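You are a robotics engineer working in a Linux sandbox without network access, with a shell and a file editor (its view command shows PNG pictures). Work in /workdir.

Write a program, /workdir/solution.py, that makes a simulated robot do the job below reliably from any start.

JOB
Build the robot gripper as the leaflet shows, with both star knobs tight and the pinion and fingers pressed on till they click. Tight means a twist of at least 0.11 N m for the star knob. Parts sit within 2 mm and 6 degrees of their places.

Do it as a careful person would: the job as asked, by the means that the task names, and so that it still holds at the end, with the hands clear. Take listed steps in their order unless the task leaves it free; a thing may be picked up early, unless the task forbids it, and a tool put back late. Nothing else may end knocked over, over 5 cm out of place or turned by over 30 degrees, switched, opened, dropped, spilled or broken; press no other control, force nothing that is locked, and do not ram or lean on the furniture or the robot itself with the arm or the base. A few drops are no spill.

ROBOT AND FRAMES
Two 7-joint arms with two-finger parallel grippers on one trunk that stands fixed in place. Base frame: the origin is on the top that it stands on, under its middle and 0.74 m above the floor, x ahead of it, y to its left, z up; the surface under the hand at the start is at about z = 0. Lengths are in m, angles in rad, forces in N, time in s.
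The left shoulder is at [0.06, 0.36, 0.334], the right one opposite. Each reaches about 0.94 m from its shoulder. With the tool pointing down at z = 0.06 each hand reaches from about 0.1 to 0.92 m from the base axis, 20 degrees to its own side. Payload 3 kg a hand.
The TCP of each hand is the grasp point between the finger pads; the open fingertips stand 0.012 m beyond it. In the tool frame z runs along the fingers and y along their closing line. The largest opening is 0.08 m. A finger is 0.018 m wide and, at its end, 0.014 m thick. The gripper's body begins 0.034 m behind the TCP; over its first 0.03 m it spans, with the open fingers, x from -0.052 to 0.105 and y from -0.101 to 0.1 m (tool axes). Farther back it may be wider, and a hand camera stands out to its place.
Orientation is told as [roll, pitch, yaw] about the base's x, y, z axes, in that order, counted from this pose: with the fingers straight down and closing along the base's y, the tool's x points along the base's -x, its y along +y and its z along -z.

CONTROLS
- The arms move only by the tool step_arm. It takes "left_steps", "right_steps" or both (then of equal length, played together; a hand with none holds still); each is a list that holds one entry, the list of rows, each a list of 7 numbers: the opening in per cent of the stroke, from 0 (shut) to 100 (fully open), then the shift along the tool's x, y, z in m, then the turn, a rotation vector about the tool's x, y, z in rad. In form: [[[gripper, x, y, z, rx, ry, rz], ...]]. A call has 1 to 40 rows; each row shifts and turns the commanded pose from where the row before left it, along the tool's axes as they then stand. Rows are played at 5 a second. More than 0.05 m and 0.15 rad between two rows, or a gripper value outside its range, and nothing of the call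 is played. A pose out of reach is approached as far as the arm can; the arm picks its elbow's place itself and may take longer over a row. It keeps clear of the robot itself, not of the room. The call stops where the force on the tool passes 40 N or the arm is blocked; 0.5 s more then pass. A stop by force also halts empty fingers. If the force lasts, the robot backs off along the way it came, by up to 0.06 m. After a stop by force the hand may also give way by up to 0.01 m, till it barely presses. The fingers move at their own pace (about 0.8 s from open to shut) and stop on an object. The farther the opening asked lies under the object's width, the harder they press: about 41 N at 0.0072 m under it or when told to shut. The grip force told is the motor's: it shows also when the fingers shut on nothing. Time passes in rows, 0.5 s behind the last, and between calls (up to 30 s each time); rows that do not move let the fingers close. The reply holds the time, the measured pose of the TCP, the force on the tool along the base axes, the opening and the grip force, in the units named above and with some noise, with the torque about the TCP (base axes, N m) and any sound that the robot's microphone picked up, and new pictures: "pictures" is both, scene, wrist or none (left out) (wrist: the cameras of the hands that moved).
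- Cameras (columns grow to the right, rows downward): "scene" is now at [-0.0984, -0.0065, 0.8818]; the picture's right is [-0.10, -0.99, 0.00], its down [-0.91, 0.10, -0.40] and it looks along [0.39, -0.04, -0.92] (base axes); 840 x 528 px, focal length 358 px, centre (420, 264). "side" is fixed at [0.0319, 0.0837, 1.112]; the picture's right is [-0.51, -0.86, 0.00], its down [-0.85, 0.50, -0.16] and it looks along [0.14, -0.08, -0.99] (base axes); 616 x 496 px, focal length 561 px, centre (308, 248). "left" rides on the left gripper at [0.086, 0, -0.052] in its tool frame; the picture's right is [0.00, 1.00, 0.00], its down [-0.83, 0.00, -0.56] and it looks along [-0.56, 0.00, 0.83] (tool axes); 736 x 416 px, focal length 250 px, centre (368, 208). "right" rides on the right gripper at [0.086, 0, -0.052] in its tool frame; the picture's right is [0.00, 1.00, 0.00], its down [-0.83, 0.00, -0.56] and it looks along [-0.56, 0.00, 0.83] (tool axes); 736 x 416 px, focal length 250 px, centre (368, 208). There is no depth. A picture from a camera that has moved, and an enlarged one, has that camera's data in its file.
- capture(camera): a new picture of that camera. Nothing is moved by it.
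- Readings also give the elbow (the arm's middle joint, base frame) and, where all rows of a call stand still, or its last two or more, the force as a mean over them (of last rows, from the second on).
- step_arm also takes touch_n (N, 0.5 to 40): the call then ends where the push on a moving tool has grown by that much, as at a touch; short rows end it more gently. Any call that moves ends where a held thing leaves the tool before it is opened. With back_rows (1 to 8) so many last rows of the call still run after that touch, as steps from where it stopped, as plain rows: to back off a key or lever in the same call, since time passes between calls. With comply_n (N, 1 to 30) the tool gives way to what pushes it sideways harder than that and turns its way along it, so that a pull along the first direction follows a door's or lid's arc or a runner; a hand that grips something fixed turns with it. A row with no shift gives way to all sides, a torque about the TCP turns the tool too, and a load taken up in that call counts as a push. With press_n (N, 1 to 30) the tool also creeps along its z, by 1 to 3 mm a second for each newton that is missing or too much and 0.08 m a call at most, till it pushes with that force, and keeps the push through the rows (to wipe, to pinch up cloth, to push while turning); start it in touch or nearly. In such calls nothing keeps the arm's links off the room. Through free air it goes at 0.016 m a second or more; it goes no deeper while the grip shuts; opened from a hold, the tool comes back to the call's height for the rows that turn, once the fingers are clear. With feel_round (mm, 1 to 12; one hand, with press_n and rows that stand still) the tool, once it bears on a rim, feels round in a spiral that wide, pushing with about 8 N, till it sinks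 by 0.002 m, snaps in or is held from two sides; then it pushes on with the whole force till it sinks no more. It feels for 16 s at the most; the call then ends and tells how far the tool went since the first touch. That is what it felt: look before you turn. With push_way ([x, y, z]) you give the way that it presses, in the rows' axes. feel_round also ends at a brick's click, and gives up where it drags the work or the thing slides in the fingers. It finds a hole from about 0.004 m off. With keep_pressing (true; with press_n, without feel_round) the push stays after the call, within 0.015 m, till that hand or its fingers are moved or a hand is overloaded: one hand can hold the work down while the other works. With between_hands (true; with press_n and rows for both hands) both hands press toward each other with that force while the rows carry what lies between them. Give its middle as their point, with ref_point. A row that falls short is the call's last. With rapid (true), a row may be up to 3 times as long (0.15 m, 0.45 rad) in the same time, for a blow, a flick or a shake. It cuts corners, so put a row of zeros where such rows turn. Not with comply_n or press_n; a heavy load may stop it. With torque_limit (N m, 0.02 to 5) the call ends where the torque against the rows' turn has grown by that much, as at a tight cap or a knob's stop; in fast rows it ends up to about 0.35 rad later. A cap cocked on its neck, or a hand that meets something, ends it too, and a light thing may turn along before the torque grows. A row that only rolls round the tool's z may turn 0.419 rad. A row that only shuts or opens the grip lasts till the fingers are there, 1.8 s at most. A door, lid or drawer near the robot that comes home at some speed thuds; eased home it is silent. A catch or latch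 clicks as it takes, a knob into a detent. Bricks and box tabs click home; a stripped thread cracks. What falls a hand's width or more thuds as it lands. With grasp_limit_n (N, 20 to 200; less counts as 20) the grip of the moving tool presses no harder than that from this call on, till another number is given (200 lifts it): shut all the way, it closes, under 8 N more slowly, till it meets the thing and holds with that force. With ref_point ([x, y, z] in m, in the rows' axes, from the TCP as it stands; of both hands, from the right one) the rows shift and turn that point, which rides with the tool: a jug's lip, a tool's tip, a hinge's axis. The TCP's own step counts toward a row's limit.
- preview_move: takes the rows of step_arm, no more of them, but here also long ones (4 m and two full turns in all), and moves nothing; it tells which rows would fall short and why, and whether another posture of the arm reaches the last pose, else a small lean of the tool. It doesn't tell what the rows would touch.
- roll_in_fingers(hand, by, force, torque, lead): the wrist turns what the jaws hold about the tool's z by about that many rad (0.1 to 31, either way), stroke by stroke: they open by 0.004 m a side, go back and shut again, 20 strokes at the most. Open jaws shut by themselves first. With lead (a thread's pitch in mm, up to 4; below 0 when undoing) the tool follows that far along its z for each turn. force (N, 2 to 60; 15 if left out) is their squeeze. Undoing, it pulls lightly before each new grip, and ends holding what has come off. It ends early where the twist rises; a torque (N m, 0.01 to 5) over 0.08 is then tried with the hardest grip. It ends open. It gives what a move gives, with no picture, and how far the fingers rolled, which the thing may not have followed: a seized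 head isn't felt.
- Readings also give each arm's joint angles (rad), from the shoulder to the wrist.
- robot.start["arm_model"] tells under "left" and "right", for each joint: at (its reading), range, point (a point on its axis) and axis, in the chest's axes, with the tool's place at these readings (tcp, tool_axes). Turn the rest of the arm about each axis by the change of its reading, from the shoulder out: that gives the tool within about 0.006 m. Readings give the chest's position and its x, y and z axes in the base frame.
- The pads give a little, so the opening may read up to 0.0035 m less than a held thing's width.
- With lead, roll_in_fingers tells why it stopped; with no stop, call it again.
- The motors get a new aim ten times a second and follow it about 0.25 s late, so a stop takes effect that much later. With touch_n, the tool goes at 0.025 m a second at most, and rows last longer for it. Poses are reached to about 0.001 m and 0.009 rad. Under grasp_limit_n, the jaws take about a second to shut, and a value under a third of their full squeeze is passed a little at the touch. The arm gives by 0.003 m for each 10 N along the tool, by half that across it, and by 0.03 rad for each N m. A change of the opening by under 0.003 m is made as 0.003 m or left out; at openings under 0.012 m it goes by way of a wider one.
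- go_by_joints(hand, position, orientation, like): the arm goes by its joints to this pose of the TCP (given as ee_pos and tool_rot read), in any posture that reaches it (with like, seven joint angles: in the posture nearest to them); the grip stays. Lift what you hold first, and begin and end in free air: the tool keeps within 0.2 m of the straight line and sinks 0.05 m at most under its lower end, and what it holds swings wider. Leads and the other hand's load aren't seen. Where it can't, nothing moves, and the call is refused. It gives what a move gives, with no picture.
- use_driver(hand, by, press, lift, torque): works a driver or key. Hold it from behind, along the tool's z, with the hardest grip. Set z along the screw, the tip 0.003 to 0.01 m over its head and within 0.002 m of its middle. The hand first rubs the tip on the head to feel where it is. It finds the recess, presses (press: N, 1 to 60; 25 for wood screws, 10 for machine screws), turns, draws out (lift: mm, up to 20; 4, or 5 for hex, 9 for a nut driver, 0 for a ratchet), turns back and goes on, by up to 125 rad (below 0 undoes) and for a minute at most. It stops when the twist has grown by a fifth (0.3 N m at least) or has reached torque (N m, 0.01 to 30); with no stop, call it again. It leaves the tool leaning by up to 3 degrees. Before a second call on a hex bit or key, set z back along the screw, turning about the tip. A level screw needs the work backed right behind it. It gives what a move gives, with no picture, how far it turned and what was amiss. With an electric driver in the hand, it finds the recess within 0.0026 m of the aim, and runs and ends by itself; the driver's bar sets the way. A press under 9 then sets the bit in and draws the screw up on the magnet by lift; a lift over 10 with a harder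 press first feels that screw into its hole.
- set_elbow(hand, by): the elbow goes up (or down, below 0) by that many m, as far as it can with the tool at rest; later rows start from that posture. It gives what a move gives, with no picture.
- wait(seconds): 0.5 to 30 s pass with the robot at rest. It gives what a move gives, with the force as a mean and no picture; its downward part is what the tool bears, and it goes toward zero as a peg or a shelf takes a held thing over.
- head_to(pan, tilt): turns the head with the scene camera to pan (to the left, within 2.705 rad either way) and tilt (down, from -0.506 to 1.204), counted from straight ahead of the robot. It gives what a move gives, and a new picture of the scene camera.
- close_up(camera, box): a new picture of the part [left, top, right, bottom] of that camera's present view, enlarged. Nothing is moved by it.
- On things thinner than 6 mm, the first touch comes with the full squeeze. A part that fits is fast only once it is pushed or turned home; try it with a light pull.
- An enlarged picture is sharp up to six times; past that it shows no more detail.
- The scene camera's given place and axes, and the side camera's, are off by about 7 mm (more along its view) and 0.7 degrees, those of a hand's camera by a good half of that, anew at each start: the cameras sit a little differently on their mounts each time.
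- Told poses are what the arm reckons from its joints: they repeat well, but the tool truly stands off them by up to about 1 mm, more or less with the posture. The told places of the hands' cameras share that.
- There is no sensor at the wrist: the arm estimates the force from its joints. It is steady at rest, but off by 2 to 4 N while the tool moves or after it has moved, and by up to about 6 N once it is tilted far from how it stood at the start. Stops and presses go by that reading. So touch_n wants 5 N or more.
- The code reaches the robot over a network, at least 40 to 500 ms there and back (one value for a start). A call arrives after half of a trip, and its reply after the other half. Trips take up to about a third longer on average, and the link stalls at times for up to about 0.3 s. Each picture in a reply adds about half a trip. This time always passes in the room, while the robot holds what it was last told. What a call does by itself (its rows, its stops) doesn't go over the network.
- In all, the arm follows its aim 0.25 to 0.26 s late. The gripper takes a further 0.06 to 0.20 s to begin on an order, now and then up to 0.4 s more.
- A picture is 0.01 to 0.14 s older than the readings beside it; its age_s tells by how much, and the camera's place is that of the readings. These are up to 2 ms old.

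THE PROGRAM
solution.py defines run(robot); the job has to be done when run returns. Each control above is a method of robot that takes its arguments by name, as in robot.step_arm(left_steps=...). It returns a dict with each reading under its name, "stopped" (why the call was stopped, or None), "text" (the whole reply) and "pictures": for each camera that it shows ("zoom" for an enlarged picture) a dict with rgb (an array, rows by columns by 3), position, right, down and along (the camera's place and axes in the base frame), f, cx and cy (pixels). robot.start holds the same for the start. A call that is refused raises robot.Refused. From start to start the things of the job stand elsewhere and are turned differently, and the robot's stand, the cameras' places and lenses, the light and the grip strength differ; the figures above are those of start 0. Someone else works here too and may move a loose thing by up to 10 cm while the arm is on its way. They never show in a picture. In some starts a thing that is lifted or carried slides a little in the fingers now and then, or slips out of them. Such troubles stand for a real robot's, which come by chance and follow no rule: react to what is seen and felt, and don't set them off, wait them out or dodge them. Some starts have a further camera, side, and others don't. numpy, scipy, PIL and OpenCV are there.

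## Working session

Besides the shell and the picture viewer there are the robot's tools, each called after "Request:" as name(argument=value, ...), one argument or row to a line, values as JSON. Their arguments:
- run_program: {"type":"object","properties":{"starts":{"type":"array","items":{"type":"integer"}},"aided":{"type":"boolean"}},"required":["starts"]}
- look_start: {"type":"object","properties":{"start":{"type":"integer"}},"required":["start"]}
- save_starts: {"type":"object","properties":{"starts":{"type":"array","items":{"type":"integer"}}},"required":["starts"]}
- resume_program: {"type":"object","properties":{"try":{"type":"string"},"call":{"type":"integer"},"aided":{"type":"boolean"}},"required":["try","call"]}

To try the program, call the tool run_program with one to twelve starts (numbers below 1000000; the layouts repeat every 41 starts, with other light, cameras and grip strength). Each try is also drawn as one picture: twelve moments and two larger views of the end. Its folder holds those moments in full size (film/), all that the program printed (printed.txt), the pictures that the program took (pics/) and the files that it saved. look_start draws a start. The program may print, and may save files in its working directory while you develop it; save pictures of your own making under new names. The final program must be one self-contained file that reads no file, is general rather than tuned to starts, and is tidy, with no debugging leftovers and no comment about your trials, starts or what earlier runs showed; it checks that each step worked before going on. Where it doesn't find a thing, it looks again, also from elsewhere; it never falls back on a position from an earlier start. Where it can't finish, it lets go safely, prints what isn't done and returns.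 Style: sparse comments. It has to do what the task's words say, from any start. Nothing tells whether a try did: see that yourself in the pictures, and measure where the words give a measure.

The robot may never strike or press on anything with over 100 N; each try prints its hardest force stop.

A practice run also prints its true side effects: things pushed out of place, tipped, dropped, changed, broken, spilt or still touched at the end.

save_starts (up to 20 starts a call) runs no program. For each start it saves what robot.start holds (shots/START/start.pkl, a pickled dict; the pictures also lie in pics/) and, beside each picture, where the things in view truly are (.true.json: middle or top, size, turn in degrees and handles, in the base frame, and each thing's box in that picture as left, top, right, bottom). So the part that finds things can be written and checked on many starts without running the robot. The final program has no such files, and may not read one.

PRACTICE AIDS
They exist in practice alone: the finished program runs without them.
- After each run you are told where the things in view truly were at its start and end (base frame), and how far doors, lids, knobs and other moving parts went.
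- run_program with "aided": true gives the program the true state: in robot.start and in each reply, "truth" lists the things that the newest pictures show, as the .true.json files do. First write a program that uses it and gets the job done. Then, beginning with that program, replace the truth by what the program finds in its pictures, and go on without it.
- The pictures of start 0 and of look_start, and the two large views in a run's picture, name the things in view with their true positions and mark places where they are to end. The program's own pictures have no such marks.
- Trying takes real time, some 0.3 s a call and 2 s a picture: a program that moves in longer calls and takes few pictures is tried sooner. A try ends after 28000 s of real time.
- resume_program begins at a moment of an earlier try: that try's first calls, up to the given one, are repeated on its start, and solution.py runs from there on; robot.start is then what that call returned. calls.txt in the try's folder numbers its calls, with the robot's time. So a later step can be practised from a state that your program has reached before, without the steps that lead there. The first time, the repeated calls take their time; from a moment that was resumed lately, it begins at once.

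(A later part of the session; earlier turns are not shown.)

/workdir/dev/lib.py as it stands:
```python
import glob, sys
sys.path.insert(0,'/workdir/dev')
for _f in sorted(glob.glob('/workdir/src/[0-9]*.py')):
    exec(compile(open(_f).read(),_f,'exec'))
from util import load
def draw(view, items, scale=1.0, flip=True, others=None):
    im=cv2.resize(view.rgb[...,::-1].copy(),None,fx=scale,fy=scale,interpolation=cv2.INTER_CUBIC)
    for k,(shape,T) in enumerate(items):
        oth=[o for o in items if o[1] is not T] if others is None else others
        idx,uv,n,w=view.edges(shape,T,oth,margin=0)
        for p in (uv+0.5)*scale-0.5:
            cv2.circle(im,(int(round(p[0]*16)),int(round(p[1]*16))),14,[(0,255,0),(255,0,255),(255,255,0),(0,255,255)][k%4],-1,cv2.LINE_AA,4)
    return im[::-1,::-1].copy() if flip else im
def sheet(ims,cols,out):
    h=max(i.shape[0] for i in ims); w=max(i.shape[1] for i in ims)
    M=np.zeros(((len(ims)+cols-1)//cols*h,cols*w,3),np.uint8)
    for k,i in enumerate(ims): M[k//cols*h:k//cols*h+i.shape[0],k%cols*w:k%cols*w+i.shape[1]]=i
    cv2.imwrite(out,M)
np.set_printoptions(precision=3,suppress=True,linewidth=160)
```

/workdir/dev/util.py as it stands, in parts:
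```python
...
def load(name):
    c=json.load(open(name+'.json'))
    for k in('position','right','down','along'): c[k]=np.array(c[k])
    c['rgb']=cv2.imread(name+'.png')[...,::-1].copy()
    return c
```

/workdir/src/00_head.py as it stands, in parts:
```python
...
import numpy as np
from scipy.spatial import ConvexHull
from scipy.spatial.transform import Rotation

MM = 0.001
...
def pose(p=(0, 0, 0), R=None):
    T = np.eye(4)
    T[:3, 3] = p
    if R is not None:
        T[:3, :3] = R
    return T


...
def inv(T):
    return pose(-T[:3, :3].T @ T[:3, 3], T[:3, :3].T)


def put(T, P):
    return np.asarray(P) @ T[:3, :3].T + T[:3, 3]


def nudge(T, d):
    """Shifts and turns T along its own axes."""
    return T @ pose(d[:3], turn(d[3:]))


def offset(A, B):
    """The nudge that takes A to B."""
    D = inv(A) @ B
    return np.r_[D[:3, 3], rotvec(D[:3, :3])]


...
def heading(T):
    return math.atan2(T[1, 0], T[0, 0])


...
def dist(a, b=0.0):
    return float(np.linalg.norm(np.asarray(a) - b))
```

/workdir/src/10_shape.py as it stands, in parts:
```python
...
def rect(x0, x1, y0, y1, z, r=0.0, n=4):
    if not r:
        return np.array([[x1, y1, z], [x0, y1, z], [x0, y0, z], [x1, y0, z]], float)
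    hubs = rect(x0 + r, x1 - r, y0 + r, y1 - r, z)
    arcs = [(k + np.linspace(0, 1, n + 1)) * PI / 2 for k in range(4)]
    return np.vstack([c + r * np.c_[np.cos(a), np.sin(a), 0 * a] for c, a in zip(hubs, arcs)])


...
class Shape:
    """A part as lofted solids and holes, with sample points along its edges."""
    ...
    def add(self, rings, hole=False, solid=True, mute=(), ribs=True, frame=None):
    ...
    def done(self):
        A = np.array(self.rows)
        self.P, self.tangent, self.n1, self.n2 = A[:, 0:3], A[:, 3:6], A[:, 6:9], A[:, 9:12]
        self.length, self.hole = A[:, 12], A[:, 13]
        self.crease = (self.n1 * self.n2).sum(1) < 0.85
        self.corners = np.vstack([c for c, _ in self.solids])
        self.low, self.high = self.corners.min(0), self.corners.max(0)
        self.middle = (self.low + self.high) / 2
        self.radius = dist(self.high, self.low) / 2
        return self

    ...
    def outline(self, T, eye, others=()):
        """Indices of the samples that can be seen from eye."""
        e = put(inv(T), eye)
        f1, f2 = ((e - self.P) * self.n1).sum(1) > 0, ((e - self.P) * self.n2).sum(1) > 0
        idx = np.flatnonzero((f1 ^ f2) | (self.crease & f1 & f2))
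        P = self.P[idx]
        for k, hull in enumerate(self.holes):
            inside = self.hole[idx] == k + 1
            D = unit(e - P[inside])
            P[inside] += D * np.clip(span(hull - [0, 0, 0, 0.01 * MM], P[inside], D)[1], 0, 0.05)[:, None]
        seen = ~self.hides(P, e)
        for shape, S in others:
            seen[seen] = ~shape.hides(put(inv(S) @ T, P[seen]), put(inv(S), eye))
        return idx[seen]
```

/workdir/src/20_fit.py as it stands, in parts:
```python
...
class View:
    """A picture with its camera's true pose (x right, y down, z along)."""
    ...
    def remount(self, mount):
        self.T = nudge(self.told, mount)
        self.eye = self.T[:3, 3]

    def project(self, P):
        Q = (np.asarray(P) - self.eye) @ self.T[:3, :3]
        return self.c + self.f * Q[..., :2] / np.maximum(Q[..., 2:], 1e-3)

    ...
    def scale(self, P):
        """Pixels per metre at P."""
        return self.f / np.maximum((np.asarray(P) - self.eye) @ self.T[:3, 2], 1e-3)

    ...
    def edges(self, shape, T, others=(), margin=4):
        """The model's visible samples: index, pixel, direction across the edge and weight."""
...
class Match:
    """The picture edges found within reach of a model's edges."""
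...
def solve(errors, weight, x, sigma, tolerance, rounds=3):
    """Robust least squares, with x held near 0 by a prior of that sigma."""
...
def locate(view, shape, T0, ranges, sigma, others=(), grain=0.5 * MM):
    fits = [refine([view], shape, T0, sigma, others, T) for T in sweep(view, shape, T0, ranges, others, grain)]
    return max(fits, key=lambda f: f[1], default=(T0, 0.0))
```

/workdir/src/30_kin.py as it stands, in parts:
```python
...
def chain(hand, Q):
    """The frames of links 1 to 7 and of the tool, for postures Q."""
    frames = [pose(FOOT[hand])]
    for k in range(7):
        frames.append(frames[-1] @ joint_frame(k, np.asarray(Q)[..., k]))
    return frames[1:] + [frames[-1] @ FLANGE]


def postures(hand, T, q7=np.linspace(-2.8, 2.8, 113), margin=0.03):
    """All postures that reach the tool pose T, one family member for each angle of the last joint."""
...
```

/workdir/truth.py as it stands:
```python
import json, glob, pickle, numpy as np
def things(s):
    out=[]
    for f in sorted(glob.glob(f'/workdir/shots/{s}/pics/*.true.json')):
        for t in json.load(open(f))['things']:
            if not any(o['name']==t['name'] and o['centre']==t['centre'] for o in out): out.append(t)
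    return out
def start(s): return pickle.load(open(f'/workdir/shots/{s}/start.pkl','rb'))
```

View /workdir/v/a.png

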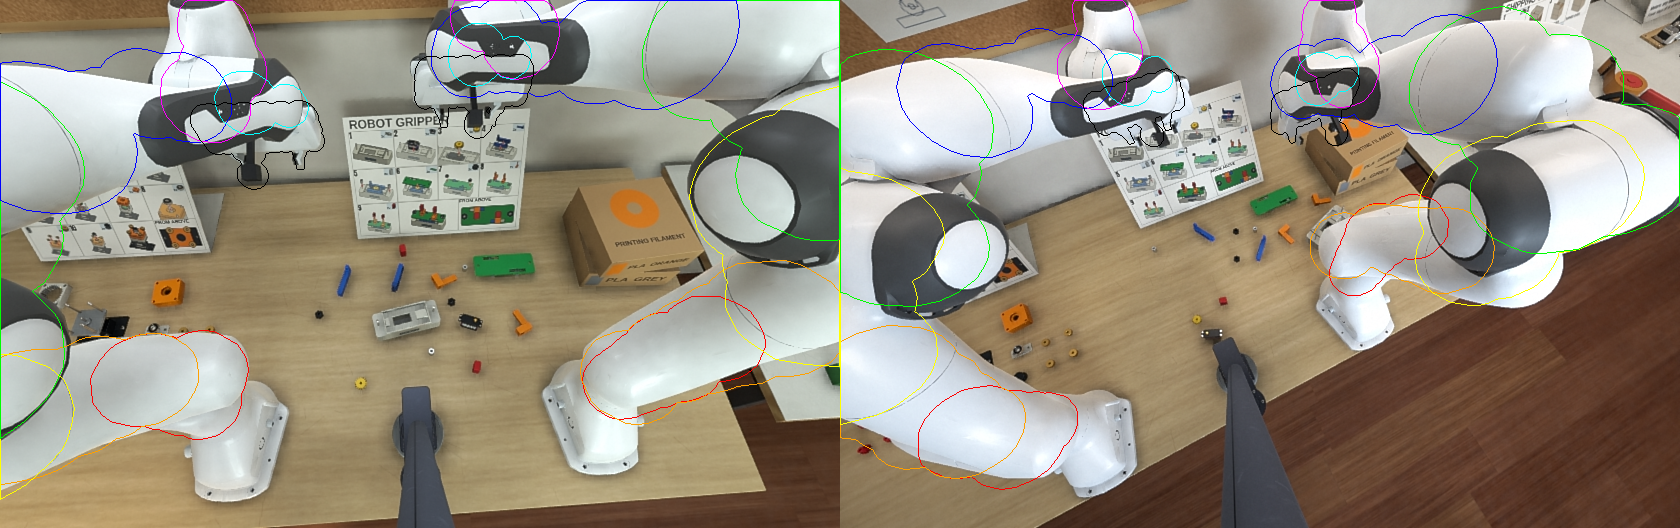

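```bash
cd /workdir; cat > src/35_balls.py <<'EOF'


def beads(n, a, b, r):
    return [(*p, r) for p in np.linspace(a, b, n)]


LINKS = [np.array(b) * MM for b in (
    beads(3, (0, 0, -170), (0, 0, -60), 58) + beads(2, (0, 0, 0), (0, -70, 0), 61),
    beads(2, (0, 0, 0), (0, 0, 70), 61) + beads(3, (0, -60, 0), (0, -170, 0), 59),
    beads(2, (0, 0, -100), (30, 20, -50), 60) + beads(2, (82, 0, 0), (82, 55, 0), 58),
    beads(2, (0, 0, 0), (0, 0, 55), 58) + beads(2, (-55, 50, 20), (-82, 100, 0), 60),
    beads(2, (0, 0, -225), (0, 35, -185), 57) + beads(4, (0, 72, -145), (0, 92, -50), 38)
    + beads(2, (0, 25, 0), (0, 75, 0), 56),
    beads(2, (0, 0, 5), (44, 8, 8), 53) + beads(2, (88, -12, 0), (88, 36, 0), 48),
    [(0, 0, 75, 48), (42, 42, 82, 32), (-42, -42, 82, 32)])]
LINK_BALLS = {"right": LINKS,
              "left": [b * ([1, 1, -1, 1] if k % 2 else [1, -1, 1, 1]) for k, b in enumerate(LINKS[:6])] + LINKS[6:]}
PALM_BALLS = np.array(beads(11, (0, -84, -52), (0, 84, -52), 19) + beads(8, (0, -80, -76), (0, 80, -76), 24)
                      + beads(6, (0, -74, -98), (0, 74, -98), 29)
                      + [(-36, 0, -62, 22), (92, 0, -70, 23), (62, 0, -92, 22), (38, 0, -104, 22)]) * MM
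JAW_BALLS = np.array([(x, y, 8, 4) for x in (-5.3, 0, 5.3) for y in (3.8, 10.2)]
                     + [(-2.5, 7.5, -2, 7.5), (2.5, 7.5, -2, 7.5), (0, 9.5, -13, 10), (0, 13, -26, 12.5)]) * MM
BASE_BALLS = np.array([(0, 0, 20, 72), (0, 0, 85, 62), (-55, 0, 50, 80), (-100, 35, 20, 60), (-100, -35, 20, 60)]) * MM


def carried(T, balls):
    """Balls (x, y, z, r) that ride with the frames T, in the base frame."""
    P = balls[:, :3] @ np.swapaxes(T[..., :3, :3], -1, -2) + T[..., None, :3, 3]
    return np.concatenate([P, np.broadcast_to(balls[:, 3:], P.shape[:-1] + (1,))], -1)


def hand_balls(opening):
    jaw = JAW_BALLS + [0, opening / 2, 0, 0]
    return np.vstack([PALM_BALLS, jaw, jaw * [1, -1, 1, 1]])


def arm_balls(hand, Q, tool):
    return [carried(F, b) for F, b in zip(chain(hand, Q), LINK_BALLS[hand] + [tool])]
EOF
cat > src/40_space.py <<'EOF'


# ---------------------------------------------------------------- keeping clear

def box(T, x0, x1, y0, y1, z0, z1):
    """A box in the frame T, as its own frame and half its size."""
    low, high = np.array([x0, y0, z0]) * MM, np.array([x1, y1, z1]) * MM
    return T @ pose((low + high) / 2), (high - low) / 2


def filling(boxes):
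    """Balls that cover these boxes."""
    balls = []
    for T, half in boxes:
        r = max(half.min(), 5 * MM)
        axes = [np.linspace(-1, 1, math.ceil(1.5 * max(h - r, 0) / r) + 1) * max(h - r, 0) for h in half]
        balls += [(*put(T, p), 1.2 * r) for p in itertools.product(*axes)]
    return np.array(balls).reshape(-1, 4)


def ball_gap(A, B):
    d = (A[..., :3] ** 2).sum(-1)[..., None] + (B[..., :3] ** 2).sum(-1)[..., None, :]
    d -= 2 * A[..., :3] @ np.swapaxes(B[..., :3], -1, -2)
    return (np.sqrt(np.maximum(d, 0)) - A[..., 3:] - B[..., None, :, 3]).min((-1, -2))


def strain(hand, Q):
    """How awkward the postures Q are."""
    slack = np.minimum(Q - LOW, HIGH - Q)
    return (0.25 * Q[..., 2] ** 2 + 0.2 * Q[..., 4] ** 2 + 0.1 * Q[..., 0] ** 2 + 0.01 * Q[..., 6] ** 2
            + (np.maximum(0.35 - slack, 0) ** 2).sum(-1) * 8 + np.maximum(Q[..., 3] + 0.9, 0) ** 2 * 6)


class Space:
    """The room around one arm whose tool fills the given balls."""

    def __init__(self, hand, tool, boxes, balls):
        self.hand, self.tool, self.balls = hand, tool, balls
        frames = np.array([inv(T) for T, _ in boxes])
        self.axes, self.origin = frames[:, :3, :3].reshape(-1, 3), frames[:, :3, 3].ravel()
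        self.half = np.concatenate([half for _, half in boxes])
        self.base = carried(pose(FOOT[hand]), BASE_BALLS)

    def gap(self, B):
        q = (np.abs(B[..., :3] @ self.axes.T + self.origin) - self.half).reshape(B.shape[:-1] + (-1, 3))
        gap = (np.sqrt((np.maximum(q, 0) ** 2).sum(-1).min(-1)) - B[..., 3]).min(-1)
        floor = (B[..., 2] - B[..., 3]).min(-1) + 0.5 * MM
        return np.where(floor < 0, floor, np.minimum(gap, ball_gap(B, self.balls)))

    def tool_room(self, poses):
        B = carried(np.asarray(poses), self.tool)
        return np.minimum(self.gap(B), ball_gap(B, self.base) - 10 * MM)

    def arm_room(self, Q):
        links = arm_balls(self.hand, Q, self.tool)
        wrist = np.concatenate(links[4:], -2)
        column = np.concatenate([np.broadcast_to(self.base, Q.shape[:-1] + self.base.shape), links[0], links[1]], -2)
        own = np.minimum(ball_gap(wrist, column) - 10 * MM, ball_gap(links[7], links[4][..., :5, :]))
        return np.minimum(own, self.gap(np.concatenate(links[1:7], -2) + [0, 0, 0, 10 * MM]))

    def room(self, Q):
        return np.minimum(self.arm_room(Q), self.tool_room(chain(self.hand, Q)[7]))

    def stance(self, poses):
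        """The cost and first posture of the best way to pass through these tool poses, or None."""
        families = [postures(self.hand, T, margin=0.05) for T in poses]
        if not all(len(f) for f in families):
            return None
        order = np.argsort(strain(self.hand, families[-1]))
        for some in (order[:12], order[12::3]):
            steps = [families[-1][some]]
            cost = np.zeros(len(some))
            for family in families[-2::-1]:
                d = np.linalg.norm(steps[-1][:, None] - family, axis=2)
                cost += np.where(d.min(1) < 0.8, 0, np.inf)
                steps.append(family[d.argmin(1)])
            Q = np.array(steps)
            if len(some):
                room = self.arm_room(Q).min(0)
                cost += strain(self.hand, Q).max(0) + np.where(room > 0, np.maximum(1 - room / 0.03, 0) ** 2, np.inf)
                if cost.min() < np.inf:
                    return float(cost.min()), Q[-1, cost.argmin()]
        return None

    def hubs(self, ends):
        """Postures to pass by: spread over the table with the tool down, and around both ends."""
        rng = np.random.default_rng(0)
        folds = [(-0.75, -2.75), (-0.3, -2.5), (0.1, -2.3), (-0.45, -2.15), (0.15, -1.8), (-0.9, -2.4)]
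        nodes = [(q1, q2, 0, q4, 0, q2 - q4, q7) for q1 in np.arange(-2, 2.1, 0.5) for q2, q4 in folds
                 for q7 in (ends[0][6], ends[1][6], (ends[0][6] + ends[1][6]) / 2)]
        for q in ends:
            T = chain(self.hand, q)[7]
            for shift in [(0, 0, 0.05), (0, 0, 0.12), (0, 0, 0.22), (0.1, 0, 0.05), (-0.1, 0, 0.1), (0.15, 0, 0.15)]:
                family = postures(self.hand, pose(shift) @ T)
                nodes += list(family[np.argsort(np.linalg.norm(family - q, axis=1))[:1]])
            nodes += list(q + rng.normal(0, 0.25, (25, 7)))
        Q = np.clip(nodes, LOW + 0.05, HIGH - 0.05)
        return Q[(self.room(Q) > 0.02) & (chain(self.hand, Q)[7][:, 2, 3] > 0.1)]

    def route(self, q0, q1):
        """Postures to go by from q0 to q1 with room to spare, or None."""
        room = np.minimum(self.room(np.array([q0, q1])) - MM, 0.015)

        def passable(a, b):
            Q = np.linspace(a, b, 3 + int(np.abs(a - b) @ [30, 30, 25, 25, 15, 12, 8]))
            near = [np.linalg.norm(Q - q, axis=1) for q in (q0, q1)]
            need = np.minimum(0.015, np.minimum(room[0] + 0.03 * near[0], room[1] + 0.03 * near[1]))
            height = chain(self.hand, Q)[7][:, 2, 3]
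            return (height.min() > min(height[0], height[-1], 0.1) - 0.02
                    and all((self.room(Q[k::4]) > need[k::4]).all() for k in (2, 0, 1, 3) if k < len(Q)))

        if passable(q0, q1):
            return [q1]
        nodes = np.vstack([q0, q1, self.hubs((q0, q1))])
        places = chain(self.hand, nodes)[7][:, :3, 3]
        cost = 0.3 + cdist(nodes * [1, 1, 1, 1, 0.6, 0.6, 0.3], nodes * [1, 1, 1, 1, 0.6, 0.6, 0.3]) + 2 * cdist(places, places)
        cost[0, 1] = cost[1, 0] = np.inf
        known = set()
        for _ in range(700):
            before = dijkstra(cost, indices=1, return_predecessors=True)[1]
            if before[0] < 0:
                break
            path = [0]
            while path[-1] != 1:
                path.append(before[path[-1]])
            for a, b in zip(path, path[1:]):
                if (a, b) not in known and not passable(nodes[a], nodes[b]):
                    cost[a, b] = cost[b, a] = np.inf
                    break
                known.add((a, b))
            else:
                return list(nodes[path[1:]])
        return None
EOF
python - <<'EOF'
import re
s=open('src/00_head.py').read()
s=s.replace("from scipy.spatial import ConvexHull\n","from scipy.sparse.csgraph import dijkstra\nfrom scipy.spatial import ConvexHull\nfrom scipy.spatial.distance import cdist\n")
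open('src/00_head.py','w').write(s)
EOF
python - <<'EOF'
from truth import *
for s in range(41):
    T=things(s); b=[t for t in T if t['name']=='gripper body']
    ys=[t['centre'][1] for t in T if t['name'] not in('leaflet',) and 'carton' not in t['name']]
    print(s,len(T),b and (b[0]['centre'][:2],b[0]['yaw']),min(ys),max(ys), sorted(set(t['name'] for t in T)-{'gripper body','servo','slotted cover','toothed rack','spacer','finger tip','pinion','star knob','gripper finger','leaflet','carton of orange filament'}))
EOF
```

```text
0 16 ([0.396, -0.115], -116.0) -0.419 0.23 []
1 16 ([0.419, -0.108], 174.0) -0.474 -0.047 []
2 16 ([0.283, -0.503], 133.0) -0.787 0.075 ['gearbox cover']
3 16 ([0.308, 0.126], -63.0) -0.249 0.24 []
4 16 ([0.158, 0.004], -135.0) -0.404 0.192 []
5 16 ([0.392, 0.094], 10.0) -0.195 0.433 []
6 16 ([0.349, -0.149], 111.0) -0.449 0.12 []
7 16 ([0.242, -0.289], -4.0) -0.558 0.004 []
8 16 ([0.286, 0.038], 11.0) -0.235 0.575 ['gearbox cover']
9 16 ([0.243, 0.012], -79.0) -0.246 0.46 ['thumb nut']
10 16 ([0.36, -0.068], 119.0) -0.39 0.135 []
11 16 ([0.248, 0.244], -86.0) -0.259 0.56 ['thumb nut']
12 16 ([0.246, -0.062], -164.0) -0.382 0.51 ['thumb nut']
13 16 ([0.12, 0.172], -2.0) -0.258 0.625 ['gearbox cover']
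14 16 ([0.251, -0.272], -116.0) -0.401 0.245 []
15 16 ([0.133, -0.066], -168.0) -0.322 0.625 ['gearbox cover']
16 16 ([0.32, -0.05], -90.0) -0.426 0.196 []
17 16 ([0.263, -0.423], -69.0) -0.463 0.072 []
18 16 ([0.267, 0.053], 1.0) -0.228 0.239 []
19 16 ([0.409, 0.183], -128.0) -0.176 0.66 ['thumb nut']
20 16 ([0.227, 0.202], 130.0) -0.268 0.56 ['thumb nut']
21 16 ([0.241, -0.191], 87.0) -0.234 0.274 []
22 16 ([0.143, -0.067], -169.0) -0.347 0.201 []
23 16 ([0.313, -0.098], -10.0) -0.358 0.187 []
24 16 ([0.147, 0.16], -132.0) -0.209 0.56 ['thumb nut']
25 16 ([0.403, -0.102], -5.0) -0.392 0.26 []
26 16 ([0.235, 0.212], 85.0) -0.429 0.212 ['carton of grey filament']
27 16 ([0.189, 0.042], -7.0) -0.266 0.56 ['thumb nut']
28 16 ([0.304, 0.157], 73.0) -0.235 0.183 []
29 16 ([0.287, 0.095], -57.0) -0.524 0.36 ['thumb nut']
30 16 ([0.335, -0.086], -90.0) -0.36 0.198 []
31 16 ([0.373, -0.03], 154.0) -0.365 0.269 []
32 16 ([0.363, 0.178], 51.0) -0.299 0.56 ['thumb nut']
33 16 ([0.09, 0.113], -98.0) -0.247 0.56 ['thumb nut']
34 16 ([0.302, -0.005], -172.0) -0.226 0.56 ['thumb nut']
35 16 ([0.159, 0.006], -42.0) -0.287 0.235 []
36 16 ([0.275, 0.218], -89.0) -0.207 0.56 ['thumb nut']
37 16 ([0.277, -0.094], -105.0) -0.294 0.312 []
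38 16 ([0.101, -0.168], 72.0) -0.342 0.134 []
39 16 ([0.312, -0.108], 84.0) -0.398 0.19 ['carton of grey filament']
40 16 ([0.192, -0.142], -12.0) -0.308 0.187 []
```

```bash
cd /workdir; python - <<'EOF'
s=open('src/10_shape.py').read()
s=s.replace('''        A = np.array(self.rows)
        self.P,''','''        A = self.rows = np.array(self.rows)
        self.P,''')
s=s.replace('''        return idx[seen]
''','''        return idx[seen]


def merged(members):
    """One shape from several (shape, frame)."""
    whole = Shape()
    for shape, T in members:
        rows = shape.rows.copy()
        rows[:, :12] = (rows[:, :12].reshape(-1, 3) @ T[:3, :3].T).reshape(-1, 12)
        rows[:, :3] += T[:3, 3]
        rows[:, 13] += (shape.hole > 0) * len(whole.holes)
        whole.rows += list(rows)
        whole.solids += [(put(T, corners), hull @ inv(T)) for corners, hull in shape.solids]
        whole.holes += [hull @ inv(T) for hull in shape.holes]
    return whole.done()
''')
open('src/10_shape.py','w').write(s)
s=open('src/15_parts.py').read()
s+='''JAW = Shape(3).add([rect(-11, 11, 0, 26, -42), rect(-10, 10, 0, 15.5, -8), rect(-9.5, 9.5, 0, 14.5, 12.3)]).done()
BULK = {"body": [(-74, 74, -28, 28, 0, 37), (61.5, 66.5, -2.5, 2.5, 37, 60), (-66.5, -61.5, -2.5, 2.5, 37, 60)],
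        "servo": [(-27, 27, -10, 10, 0, 34), (7, 13, -3, 3, 34, 41)],
        "pinion": [(-12.5, 12.5, -12.5, 12.5, 0, 8)],
        "rack": [(-36, 36, -5.1, 8.3, 0, 17), (24, 36, -3.5, 3.5, 17, 36)],
        "spacer": [(-6, 6, -6, 6, 0, 18)],
        "cover": [(-74, 74, -28, 28, 0, 5)],
        "knob": [(-10, 10, -10, 10, 0, 13)],
        "finger": [(-8.5, 8.5, -8, 26.5, 0, 16), (-4, 4, -7, 7, 16, 56)],
        "tip": [(-7.4, 7.4, -10.3, 10.3, 0, 28)]}
'''
open('src/15_parts.py','w').write(s)
EOF
cat > src/50_arm.py <<'EOF'


# ---------------------------------------------------------------- driving an arm

class Trouble(Exception):
    """A step did not go as it should."""


class Link:
    """The robot and its latest readings."""

    def __init__(self, robot):
        self.robot, self.now = robot, robot.start

    def call(self, control, **arguments):
        try:
            reply = getattr(self.robot, control)(**arguments)
        except self.robot.Refused as refusal:
            note("REFUSED", control, str(refusal))  #DEV
            raise Trouble(f"{control} was refused ({refusal})") from None
        if "left_ee_pos" in reply:
            self.now = reply
        trace(control, arguments, reply)  #DEV
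        return reply


class Arm:
    def __init__(self, link, hand):
        self.link, self.hand = link, hand
        self.opening, self.mount = self.width, np.zeros(6)
        self.load, self.hold = None, None
        picture = link.now["pictures"].get(hand) or link.call("capture", camera=hand)["pictures"][hand]
        self.lens = View(picture)
        self.camera = inv(self.T) @ self.lens.told

    def read(self, name):
        return np.array(self.link.now[f"{self.hand}_{name}"], float)

    @property
    def T(self):
        return pose(self.read("ee_pos"), Rotation.from_euler("xyz", self.read("tool_rot")).as_matrix() @ DOWN)

    @property
    def q(self):
        return SIGN[self.hand] * self.read("joint angles") + ZERO

    @property
    def width(self):
        return float(self.read("grip_width"))

    def play(self, moves, **options):
        rows = [[float(np.clip(self.opening / 0.08 * 100, 0, 100)), *map(float, move)] for move in moves]
        for k in range(0, len(rows), 40):
            reply = self.link.call("step_arm", **{f"{self.hand}_steps": [rows[k:k + 40]]}, **options)
            if reply["stopped"]:
                break
        return reply

    def glide(self, T, pace=0.025, rest=0, **options):
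        """A straight move, at that pace in m a row."""
        start = self.T
        d = offset(start, T)
        n = max(1, math.ceil(max(dist(d[:3]) / pace, dist(d[3:]) / min(5 * pace, 0.14))))
        poses = [nudge(start, d * k / n) for k in range(n + 1)]
        reply = self.play([offset(a, b) for a, b in zip(poses, poses[1:])] + [np.zeros(6)] * rest, **options)
        note("   glide miss", np.round(offset(T, self.T) * 1000, 1), "F", self.read("contact_force"), "w", self.width, reply["stopped"] or "")  #DEV
        return reply

    def settle(self, T, point=(0, 0, 0), within=0.3 * MM):
        """Moves till that point of the tool is where T has it."""
        for _ in range(4):
            miss = put(T, point) - put(self.T, point)
            if dist(miss[:2]) < within and abs(miss[2]) < MM and dist(offset(self.T, T)[3:]) < 0.005:
                return
            if self.glide(T, 0.015, 1)["stopped"]:
                raise Trouble("the hand met something")

    def jaws(self, opening, **options):
        self.opening = opening
        return self.play([np.zeros(6)] * 2, **options)

    def swing(self, q):
        T = chain(self.hand, q)[7]
        reply = self.link.call("go_by_joints", hand=self.hand, position=T[:3, 3].tolist(),
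                               orientation=Rotation.from_matrix(T[:3, :3] @ DOWN).as_euler("xyz").tolist(),
                               like=((q - ZERO) * SIGN[self.hand]).tolist())
        note("   swing", self.hand, np.round(q, 2), "miss", np.round(np.abs(self.q - q).max(), 3), np.round(dist(self.T[:3, 3], T[:3, 3]) * 1000, 1), reply["stopped"] or "")  #DEV
        return reply

    def jaw_shapes(self):
        return [(JAW, self.T @ pose(R=rz(a)) @ pose((0, self.width / 2, 0))) for a in (0, PI)]

    def look(self, points, margin=0.004):
        """An enlarged picture of these points."""
        self.lens.told = self.T @ self.camera
        self.lens.remount(self.mount)
        return View(zoom(self.link, self.hand, self.lens, points, margin), self.mount, self.T)


def zoom(link, camera, lens, points, margin):
    uv = np.clip(lens.project(points), 0, lens.size)
    half = (uv.max(0) - uv.min(0)) / 2 + margin * lens.scale(np.mean(points, 0))
    size = np.round(lens.size * np.clip((2 * half / lens.size).max(), 1 / 6, 1)).astype(int)
    corner = np.clip((uv.max(0) + uv.min(0) - size) / 2, 0, lens.size - size).astype(int)
    return link.call("close_up", camera=camera, box=[*corner.tolist(), *(corner + size).tolist()])["pictures"]["zoom"]
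EOF
cat > dev/hooks.py <<'EOF'


import os, pickle, time as _time, json as _json
np.set_printoptions(precision=3, suppress=True, linewidth=200)
_LOG = open("log.txt", "w") if not os.path.exists("/workdir/dev/OFFLINE_" + str(os.getpid())) else None
_S = {"calls": 0, "t": 0.0, "pic": 0, "truth": []}


def note(*a):
    line = " ".join(str(x) for x in a)
    if _LOG:
        _LOG.write(f"[{_S['calls']} t{_S['t']:.0f}] {line}\n"); _LOG.flush()


def say(*a):
    note(*a); print(f"[{_S['calls']}]", *a)


def trace(control, arguments, reply):
    _S["calls"] += 1
    _S["t"] = reply.get("time", _S["t"])
    if reply.get("truth"): _S["truth"] = reply["truth"]
    if control not in ("close_up", "capture"):
        extra = [l for l in reply["text"].splitlines() if not l.startswith(("left_", "right_", "time", "chest", "head pan"))]
        extra = " | ".join(extra)
        if extra.strip(): note("      >", control, {k: v for k, v in arguments.items() if not k.endswith("steps") and k not in ("like", "position", "orientation")}, extra[:500])


def snap(name, view, items, others=()):
    im = view.rgb[..., ::-1].copy()
    for k, (shape, T) in enumerate(items):
        idx, uv, n, w = view.edges(shape, T, [o for o in items if o[1] is not T] + list(others), margin=0)
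        for p in uv[::2]:
            cv2.circle(im, (int(round(p[0] * 16)), int(round(p[1] * 16))), 12, [(0, 255, 0), (255, 0, 255), (255, 255, 0), (0, 255, 255)][k % 4], -1, cv2.LINE_AA, 4)
    if view.tool is not None: im = im[::-1, ::-1]
    cv2.imwrite(f"s{_S['calls']:04d}_{name}.jpg", im, [cv2.IMWRITE_JPEG_QUALITY, 90])
    pickle.dump(dict(told=view.told, T=view.T, f=view.f, c=view.c, tool=view.tool, poses=[T for _, T in items]), open(f"s{_S['calls']:04d}_{name}.pkl", "wb"))
EOF
cat > build.py <<'EOF'
"""build.py [final] [extra files]: concatenates src into solution.py"""
import glob, sys
final = 'final' in sys.argv
text = ''.join(open(f).read() for f in sorted(glob.glob('/workdir/src/[0-9]*.py')))
if final:
    text = ''.join(l for l in text.splitlines(True) if '#DEV' not in l)
else:
    text += open('/workdir/dev/hooks.py').read()
    for f in sys.argv[1:]:
        text += '\n\n' + open(f).read()
compile(text, 'solution.py', 'exec')
open('/workdir/solution.py', 'w').write(text)
print(len(text.splitlines()), 'lines')
EOF
sed -n 1,12p runs/010_start0/calls.txt | cut -c1-200; ls runs/010_start0 | head -20; python - <<'EOF'
from truth import *
for s in (16,30,34,6):
    print(s,[(t['name'].split()[-1],t['centre'][:2],t['yaw']) for t in things(s)])
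EOF
```

```text
1 3.2 s step_arm
2 4.9 s step_arm
3 9.3 s step_arm
4 9.4 s close_up
5 11.7 s step_arm
6 11.9 s close_up
7 14.4 s step_arm
8 14.5 s close_up
9 17.0 s step_arm
10 17.2 s close_up
11 19.7 s step_arm
12 19.8 s close_up
body_0.json
body_0.png
body_1.json
body_1.png
body_2.json
body_2.png
body_3.json
body_3.png
body_4.json
body_4.png
body_5.json
body_5.png
body_6.json
body_6.png
calls.txt
cover_0.json
cover_0.png
cover_1.json
cover_1.png
cover_2.json
16 [('body', [0.32, -0.05], -90.0), ('servo', [0.191, 0.196], 93.0), ('cover', [0.425, -0.235], -90.0), ('rack', [0.257, -0.063], 108.0), ('spacer', [0.132, 0.023], -114.0), ('tip', [0.434, -0.047], -116.0), ('rack', [0.364, 0.146], -45.0), ('spacer', [0.123, 0.145], 132.0), ('tip', [0.403, 0.004], -109.0), ('pinion', [0.379, -0.043], 86.0), ('knob', [0.278, -0.426], -109.0), ('finger', [0.288, -0.2], -126.0), ('knob', [0.409, -0.118], -5.0), ('finger', [0.227, 0.027], 50.0), ('leaflet', [0.613, -0.032], -89.0), ('filament', [0.46, -0.526], -85.0)]
30 [('body', [0.335, -0.086], -90.0), ('servo', [0.43, 0.021], -21.0), ('cover', [0.435, -0.273], -92.0), ('rack', [0.397, 0.109], -105.0), ('spacer', [0.462, -0.036], 25.0), ('tip', [0.159, -0.222], -21.0), ('rack', [0.225, 0.072], -55.0), ('spacer', [0.27, 0.198], -155.0), ('tip', [0.245, -0.253], -74.0), ('pinion', [0.438, -0.135], -46.0), ('knob', [0.135, -0.265], -151.0), ('finger', [0.265, -0.049], 84.0), ('knob', [0.289, -0.223], 149.0), ('finger', [0.228, -0.36], 99.0), ('filament', [0.46, -0.576], -85.0), ('leaflet', [0.615, -0.039], -87.0)]
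34 [('body', [0.302, -0.005], -172.0), ('servo', [0.371, 0.13], -14.0), ('cover', [0.43, -0.123], -92.0), ('rack', [0.317, 0.201], -46.0), ('spacer', [0.229, 0.06], 172.0), ('tip', [0.492, -0.086], 43.0), ('rack', [0.185, 0.282], 104.0), ('spacer', [0.395, 0.091], -87.0), ('tip', [0.39, -0.226], -148.0), ('pinion', [0.1, 0.211], 26.0), ('knob', [0.497, -0.168], 116.0), ('finger', [0.048, -0.097], 30.0), ('knob', [0.118, -0.132], 7.0), ('finger', [0.13, 0.047], 28.0), ('leaflet', [0.627, 0.064], -90.0), ('nut', [0.3, 0.56], -90.0)]
6 [('body', [0.349, -0.149], 111.0), ('servo', [0.244, 0.062], 160.0), ('cover', [0.379, -0.32], -87.0), ('rack', [0.265, -0.305], 43.0), ('spacer', [0.17, 0.07], 72.0), ('tip', [0.224, -0.18], 66.0), ('rack', [0.316, -0.024], 150.0), ('spacer', [0.373, 0.11], -98.0), ('tip', [0.296, -0.44], -65.0), ('pinion', [0.281, 0.12], -58.0), ('knob', [0.187, -0.12], 13.0), ('finger', [0.236, -0.449], -20.0), ('knob', [0.37, -0.429], -38.0), ('finger', [0.168, -0.263], -169.0), ('filament', [0.41, -0.626], -85.0), ('leaflet', [0.539, -0.213], -88.0)]
```

```bash
cd /workdir; cat >> src/20_fit.py <<'EOF'


def hand_eye(views, shape, T0):
    """A camera's error of mounting, and the pose of a thing on the table that it saw from several sides."""
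    found = []
    for view in views:
        T, quality = locate(view, shape, T0, (0.016, 0.016, 0.004, 0, 0, 0.06), (0.02, 0.02, 0.006, 0.02, 0.02, 0.1),
                            grain=1.2 * MM)
        T, quality = locate(view, shape, T, (0.002, 0.002, 0.002, 0, 0, 0.01), (0.01, 0.01, 0.006, 0.02, 0.02, 0.05))
        note("  calibration view", round(quality, 2), np.round(offset(T0, T) * 1000, 1))  #DEV
        if quality > 0.45:
            found.append(Match(view, shape, T, 0.2 * MM))
    if len(found) < 3:
        return None

    def errors(x):
        return np.concatenate([m.errors(m.view.T @ inv(nudge(m.view.told, x[6:])) @ nudge(T0, x[:6])) for m in found])

    x, sigma = np.zeros(12), [0.05, 0.05, 0, 0, 0, 0.3] + [0.005] * 3 + [0.01] * 3
    for tolerance in (0.05, 0.003, 0.001):
        x = solve(errors, np.concatenate([m.weight for m in found]) / 20, x, sigma, tolerance)
    note("  mount", np.round(x[6:] * 1000, 2), "residual", np.round(np.median(np.abs(errors(x))) * 1000, 3))  #DEV
    return (x[6:], nudge(T0, x[:6])) if np.median(np.abs(errors(x))) < 0.5 * MM else None
EOF
cat >> dev/lib.py <<'EOF'
def note(*a): print(*a)
def snap(*a,**k): pass
EOF
cat dev/util.py; cat > dev/t8.py <<'EOF'
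from lib import *
import time
vs=[View(load(f'/workdir/runs/010_start0/body_{k}')) for k in range(7)]
T0=at(396+4,-115-5,0,np.radians(-116+2))
for v in vs: print(v.eye, v.f)
t=time.time(); r=hand_eye(vs,SHAPES['body'],T0); print(time.time()-t, r[1][:3,3],np.degrees(heading(r[1])))
for sub in ([0,1,2],[2,3,4],[0,2,4],[1,3,5],[4,5,6]):
    import io,contextlib
    with contextlib.redirect_stdout(io.StringIO()): r=hand_eye([vs[k] for k in sub],SHAPES['body'],T0)
    print(sub, r and (r[0]*1000, r[1][:3,3]*1000))
EOF
cd dev; python t8.py
```

```text
import json, cv2, numpy as np
def load(name):
    c=json.load(open(name+'.json'))
    for k in('position','right','down','along'): c[k]=np.array(c[k])
    c['rgb']=cv2.imread(name+'.png')[...,::-1].copy()
    return c
[ 0.417 -0.052  0.19 ] 644.8
[0.35  0.    0.178] 734.6
[ 0.291 -0.064  0.171] 692.1
[ 0.374 -0.121  0.182] 526.3
[ 0.353 -0.201  0.208] 768.5
[ 0.419 -0.214  0.182] 695.7
[ 0.436 -0.14   0.186] 592.5
  calibration view 0.78 [ -6.2  -6.7  -0.6  -9.    0.1 -37.3]
  calibration view 0.71 [ -5.3  -9.   -0.8  -5.   -4.8 -37. ]
  calibration view 0.69 [ -2.8  -9.7  -0.6   0.3  -6.2 -37.4]
  calibration view 0.74 [ -0.6  -9.1  -0.5   6.7  -3.2 -37.2]
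  calibration view 0.78 [  0.9  -6.3  -0.2   6.2   0.8 -37.5]
  calibration view 0.72 [  0.1  -4.5  -0.1   1.4   6.8 -37.4]
  calibration view 0.74 [ -2.4  -3.3  -0.2  -3.8   9.  -37.1]
  mount [-1.77  2.76  1.5  -1.67  8.69  2.37] residual 0.125
2.1797542572021484 [ 0.395 -0.115  0.   ] -115.97873292310085
[0, 1, 2] (array([-1.54 ,  2.923,  1.438, -1.824,  8.833, -0.988]), array([ 395.526, -114.765,    0.   ]))
[2, 3, 4] (array([-1.524,  3.269,  1.564,  1.08 ,  7.544,  0.482]), array([ 395.249, -114.972,    0.   ]))
[0, 2, 4] (array([-1.594,  3.029,  1.534, -0.351,  8.376, -2.086]), array([ 395.3  , -114.846,    0.   ]))
[1, 3, 5] (array([-0.94 ,  3.269,  1.503,  0.508,  3.87 ,  4.882]), array([ 395.113, -114.639,    0.   ]))
[4, 5, 6] (array([-0.836,  3.345,  1.891,  2.728,  4.636,  5.018]), array([ 394.934, -115.11 ,    0.   ]))
```

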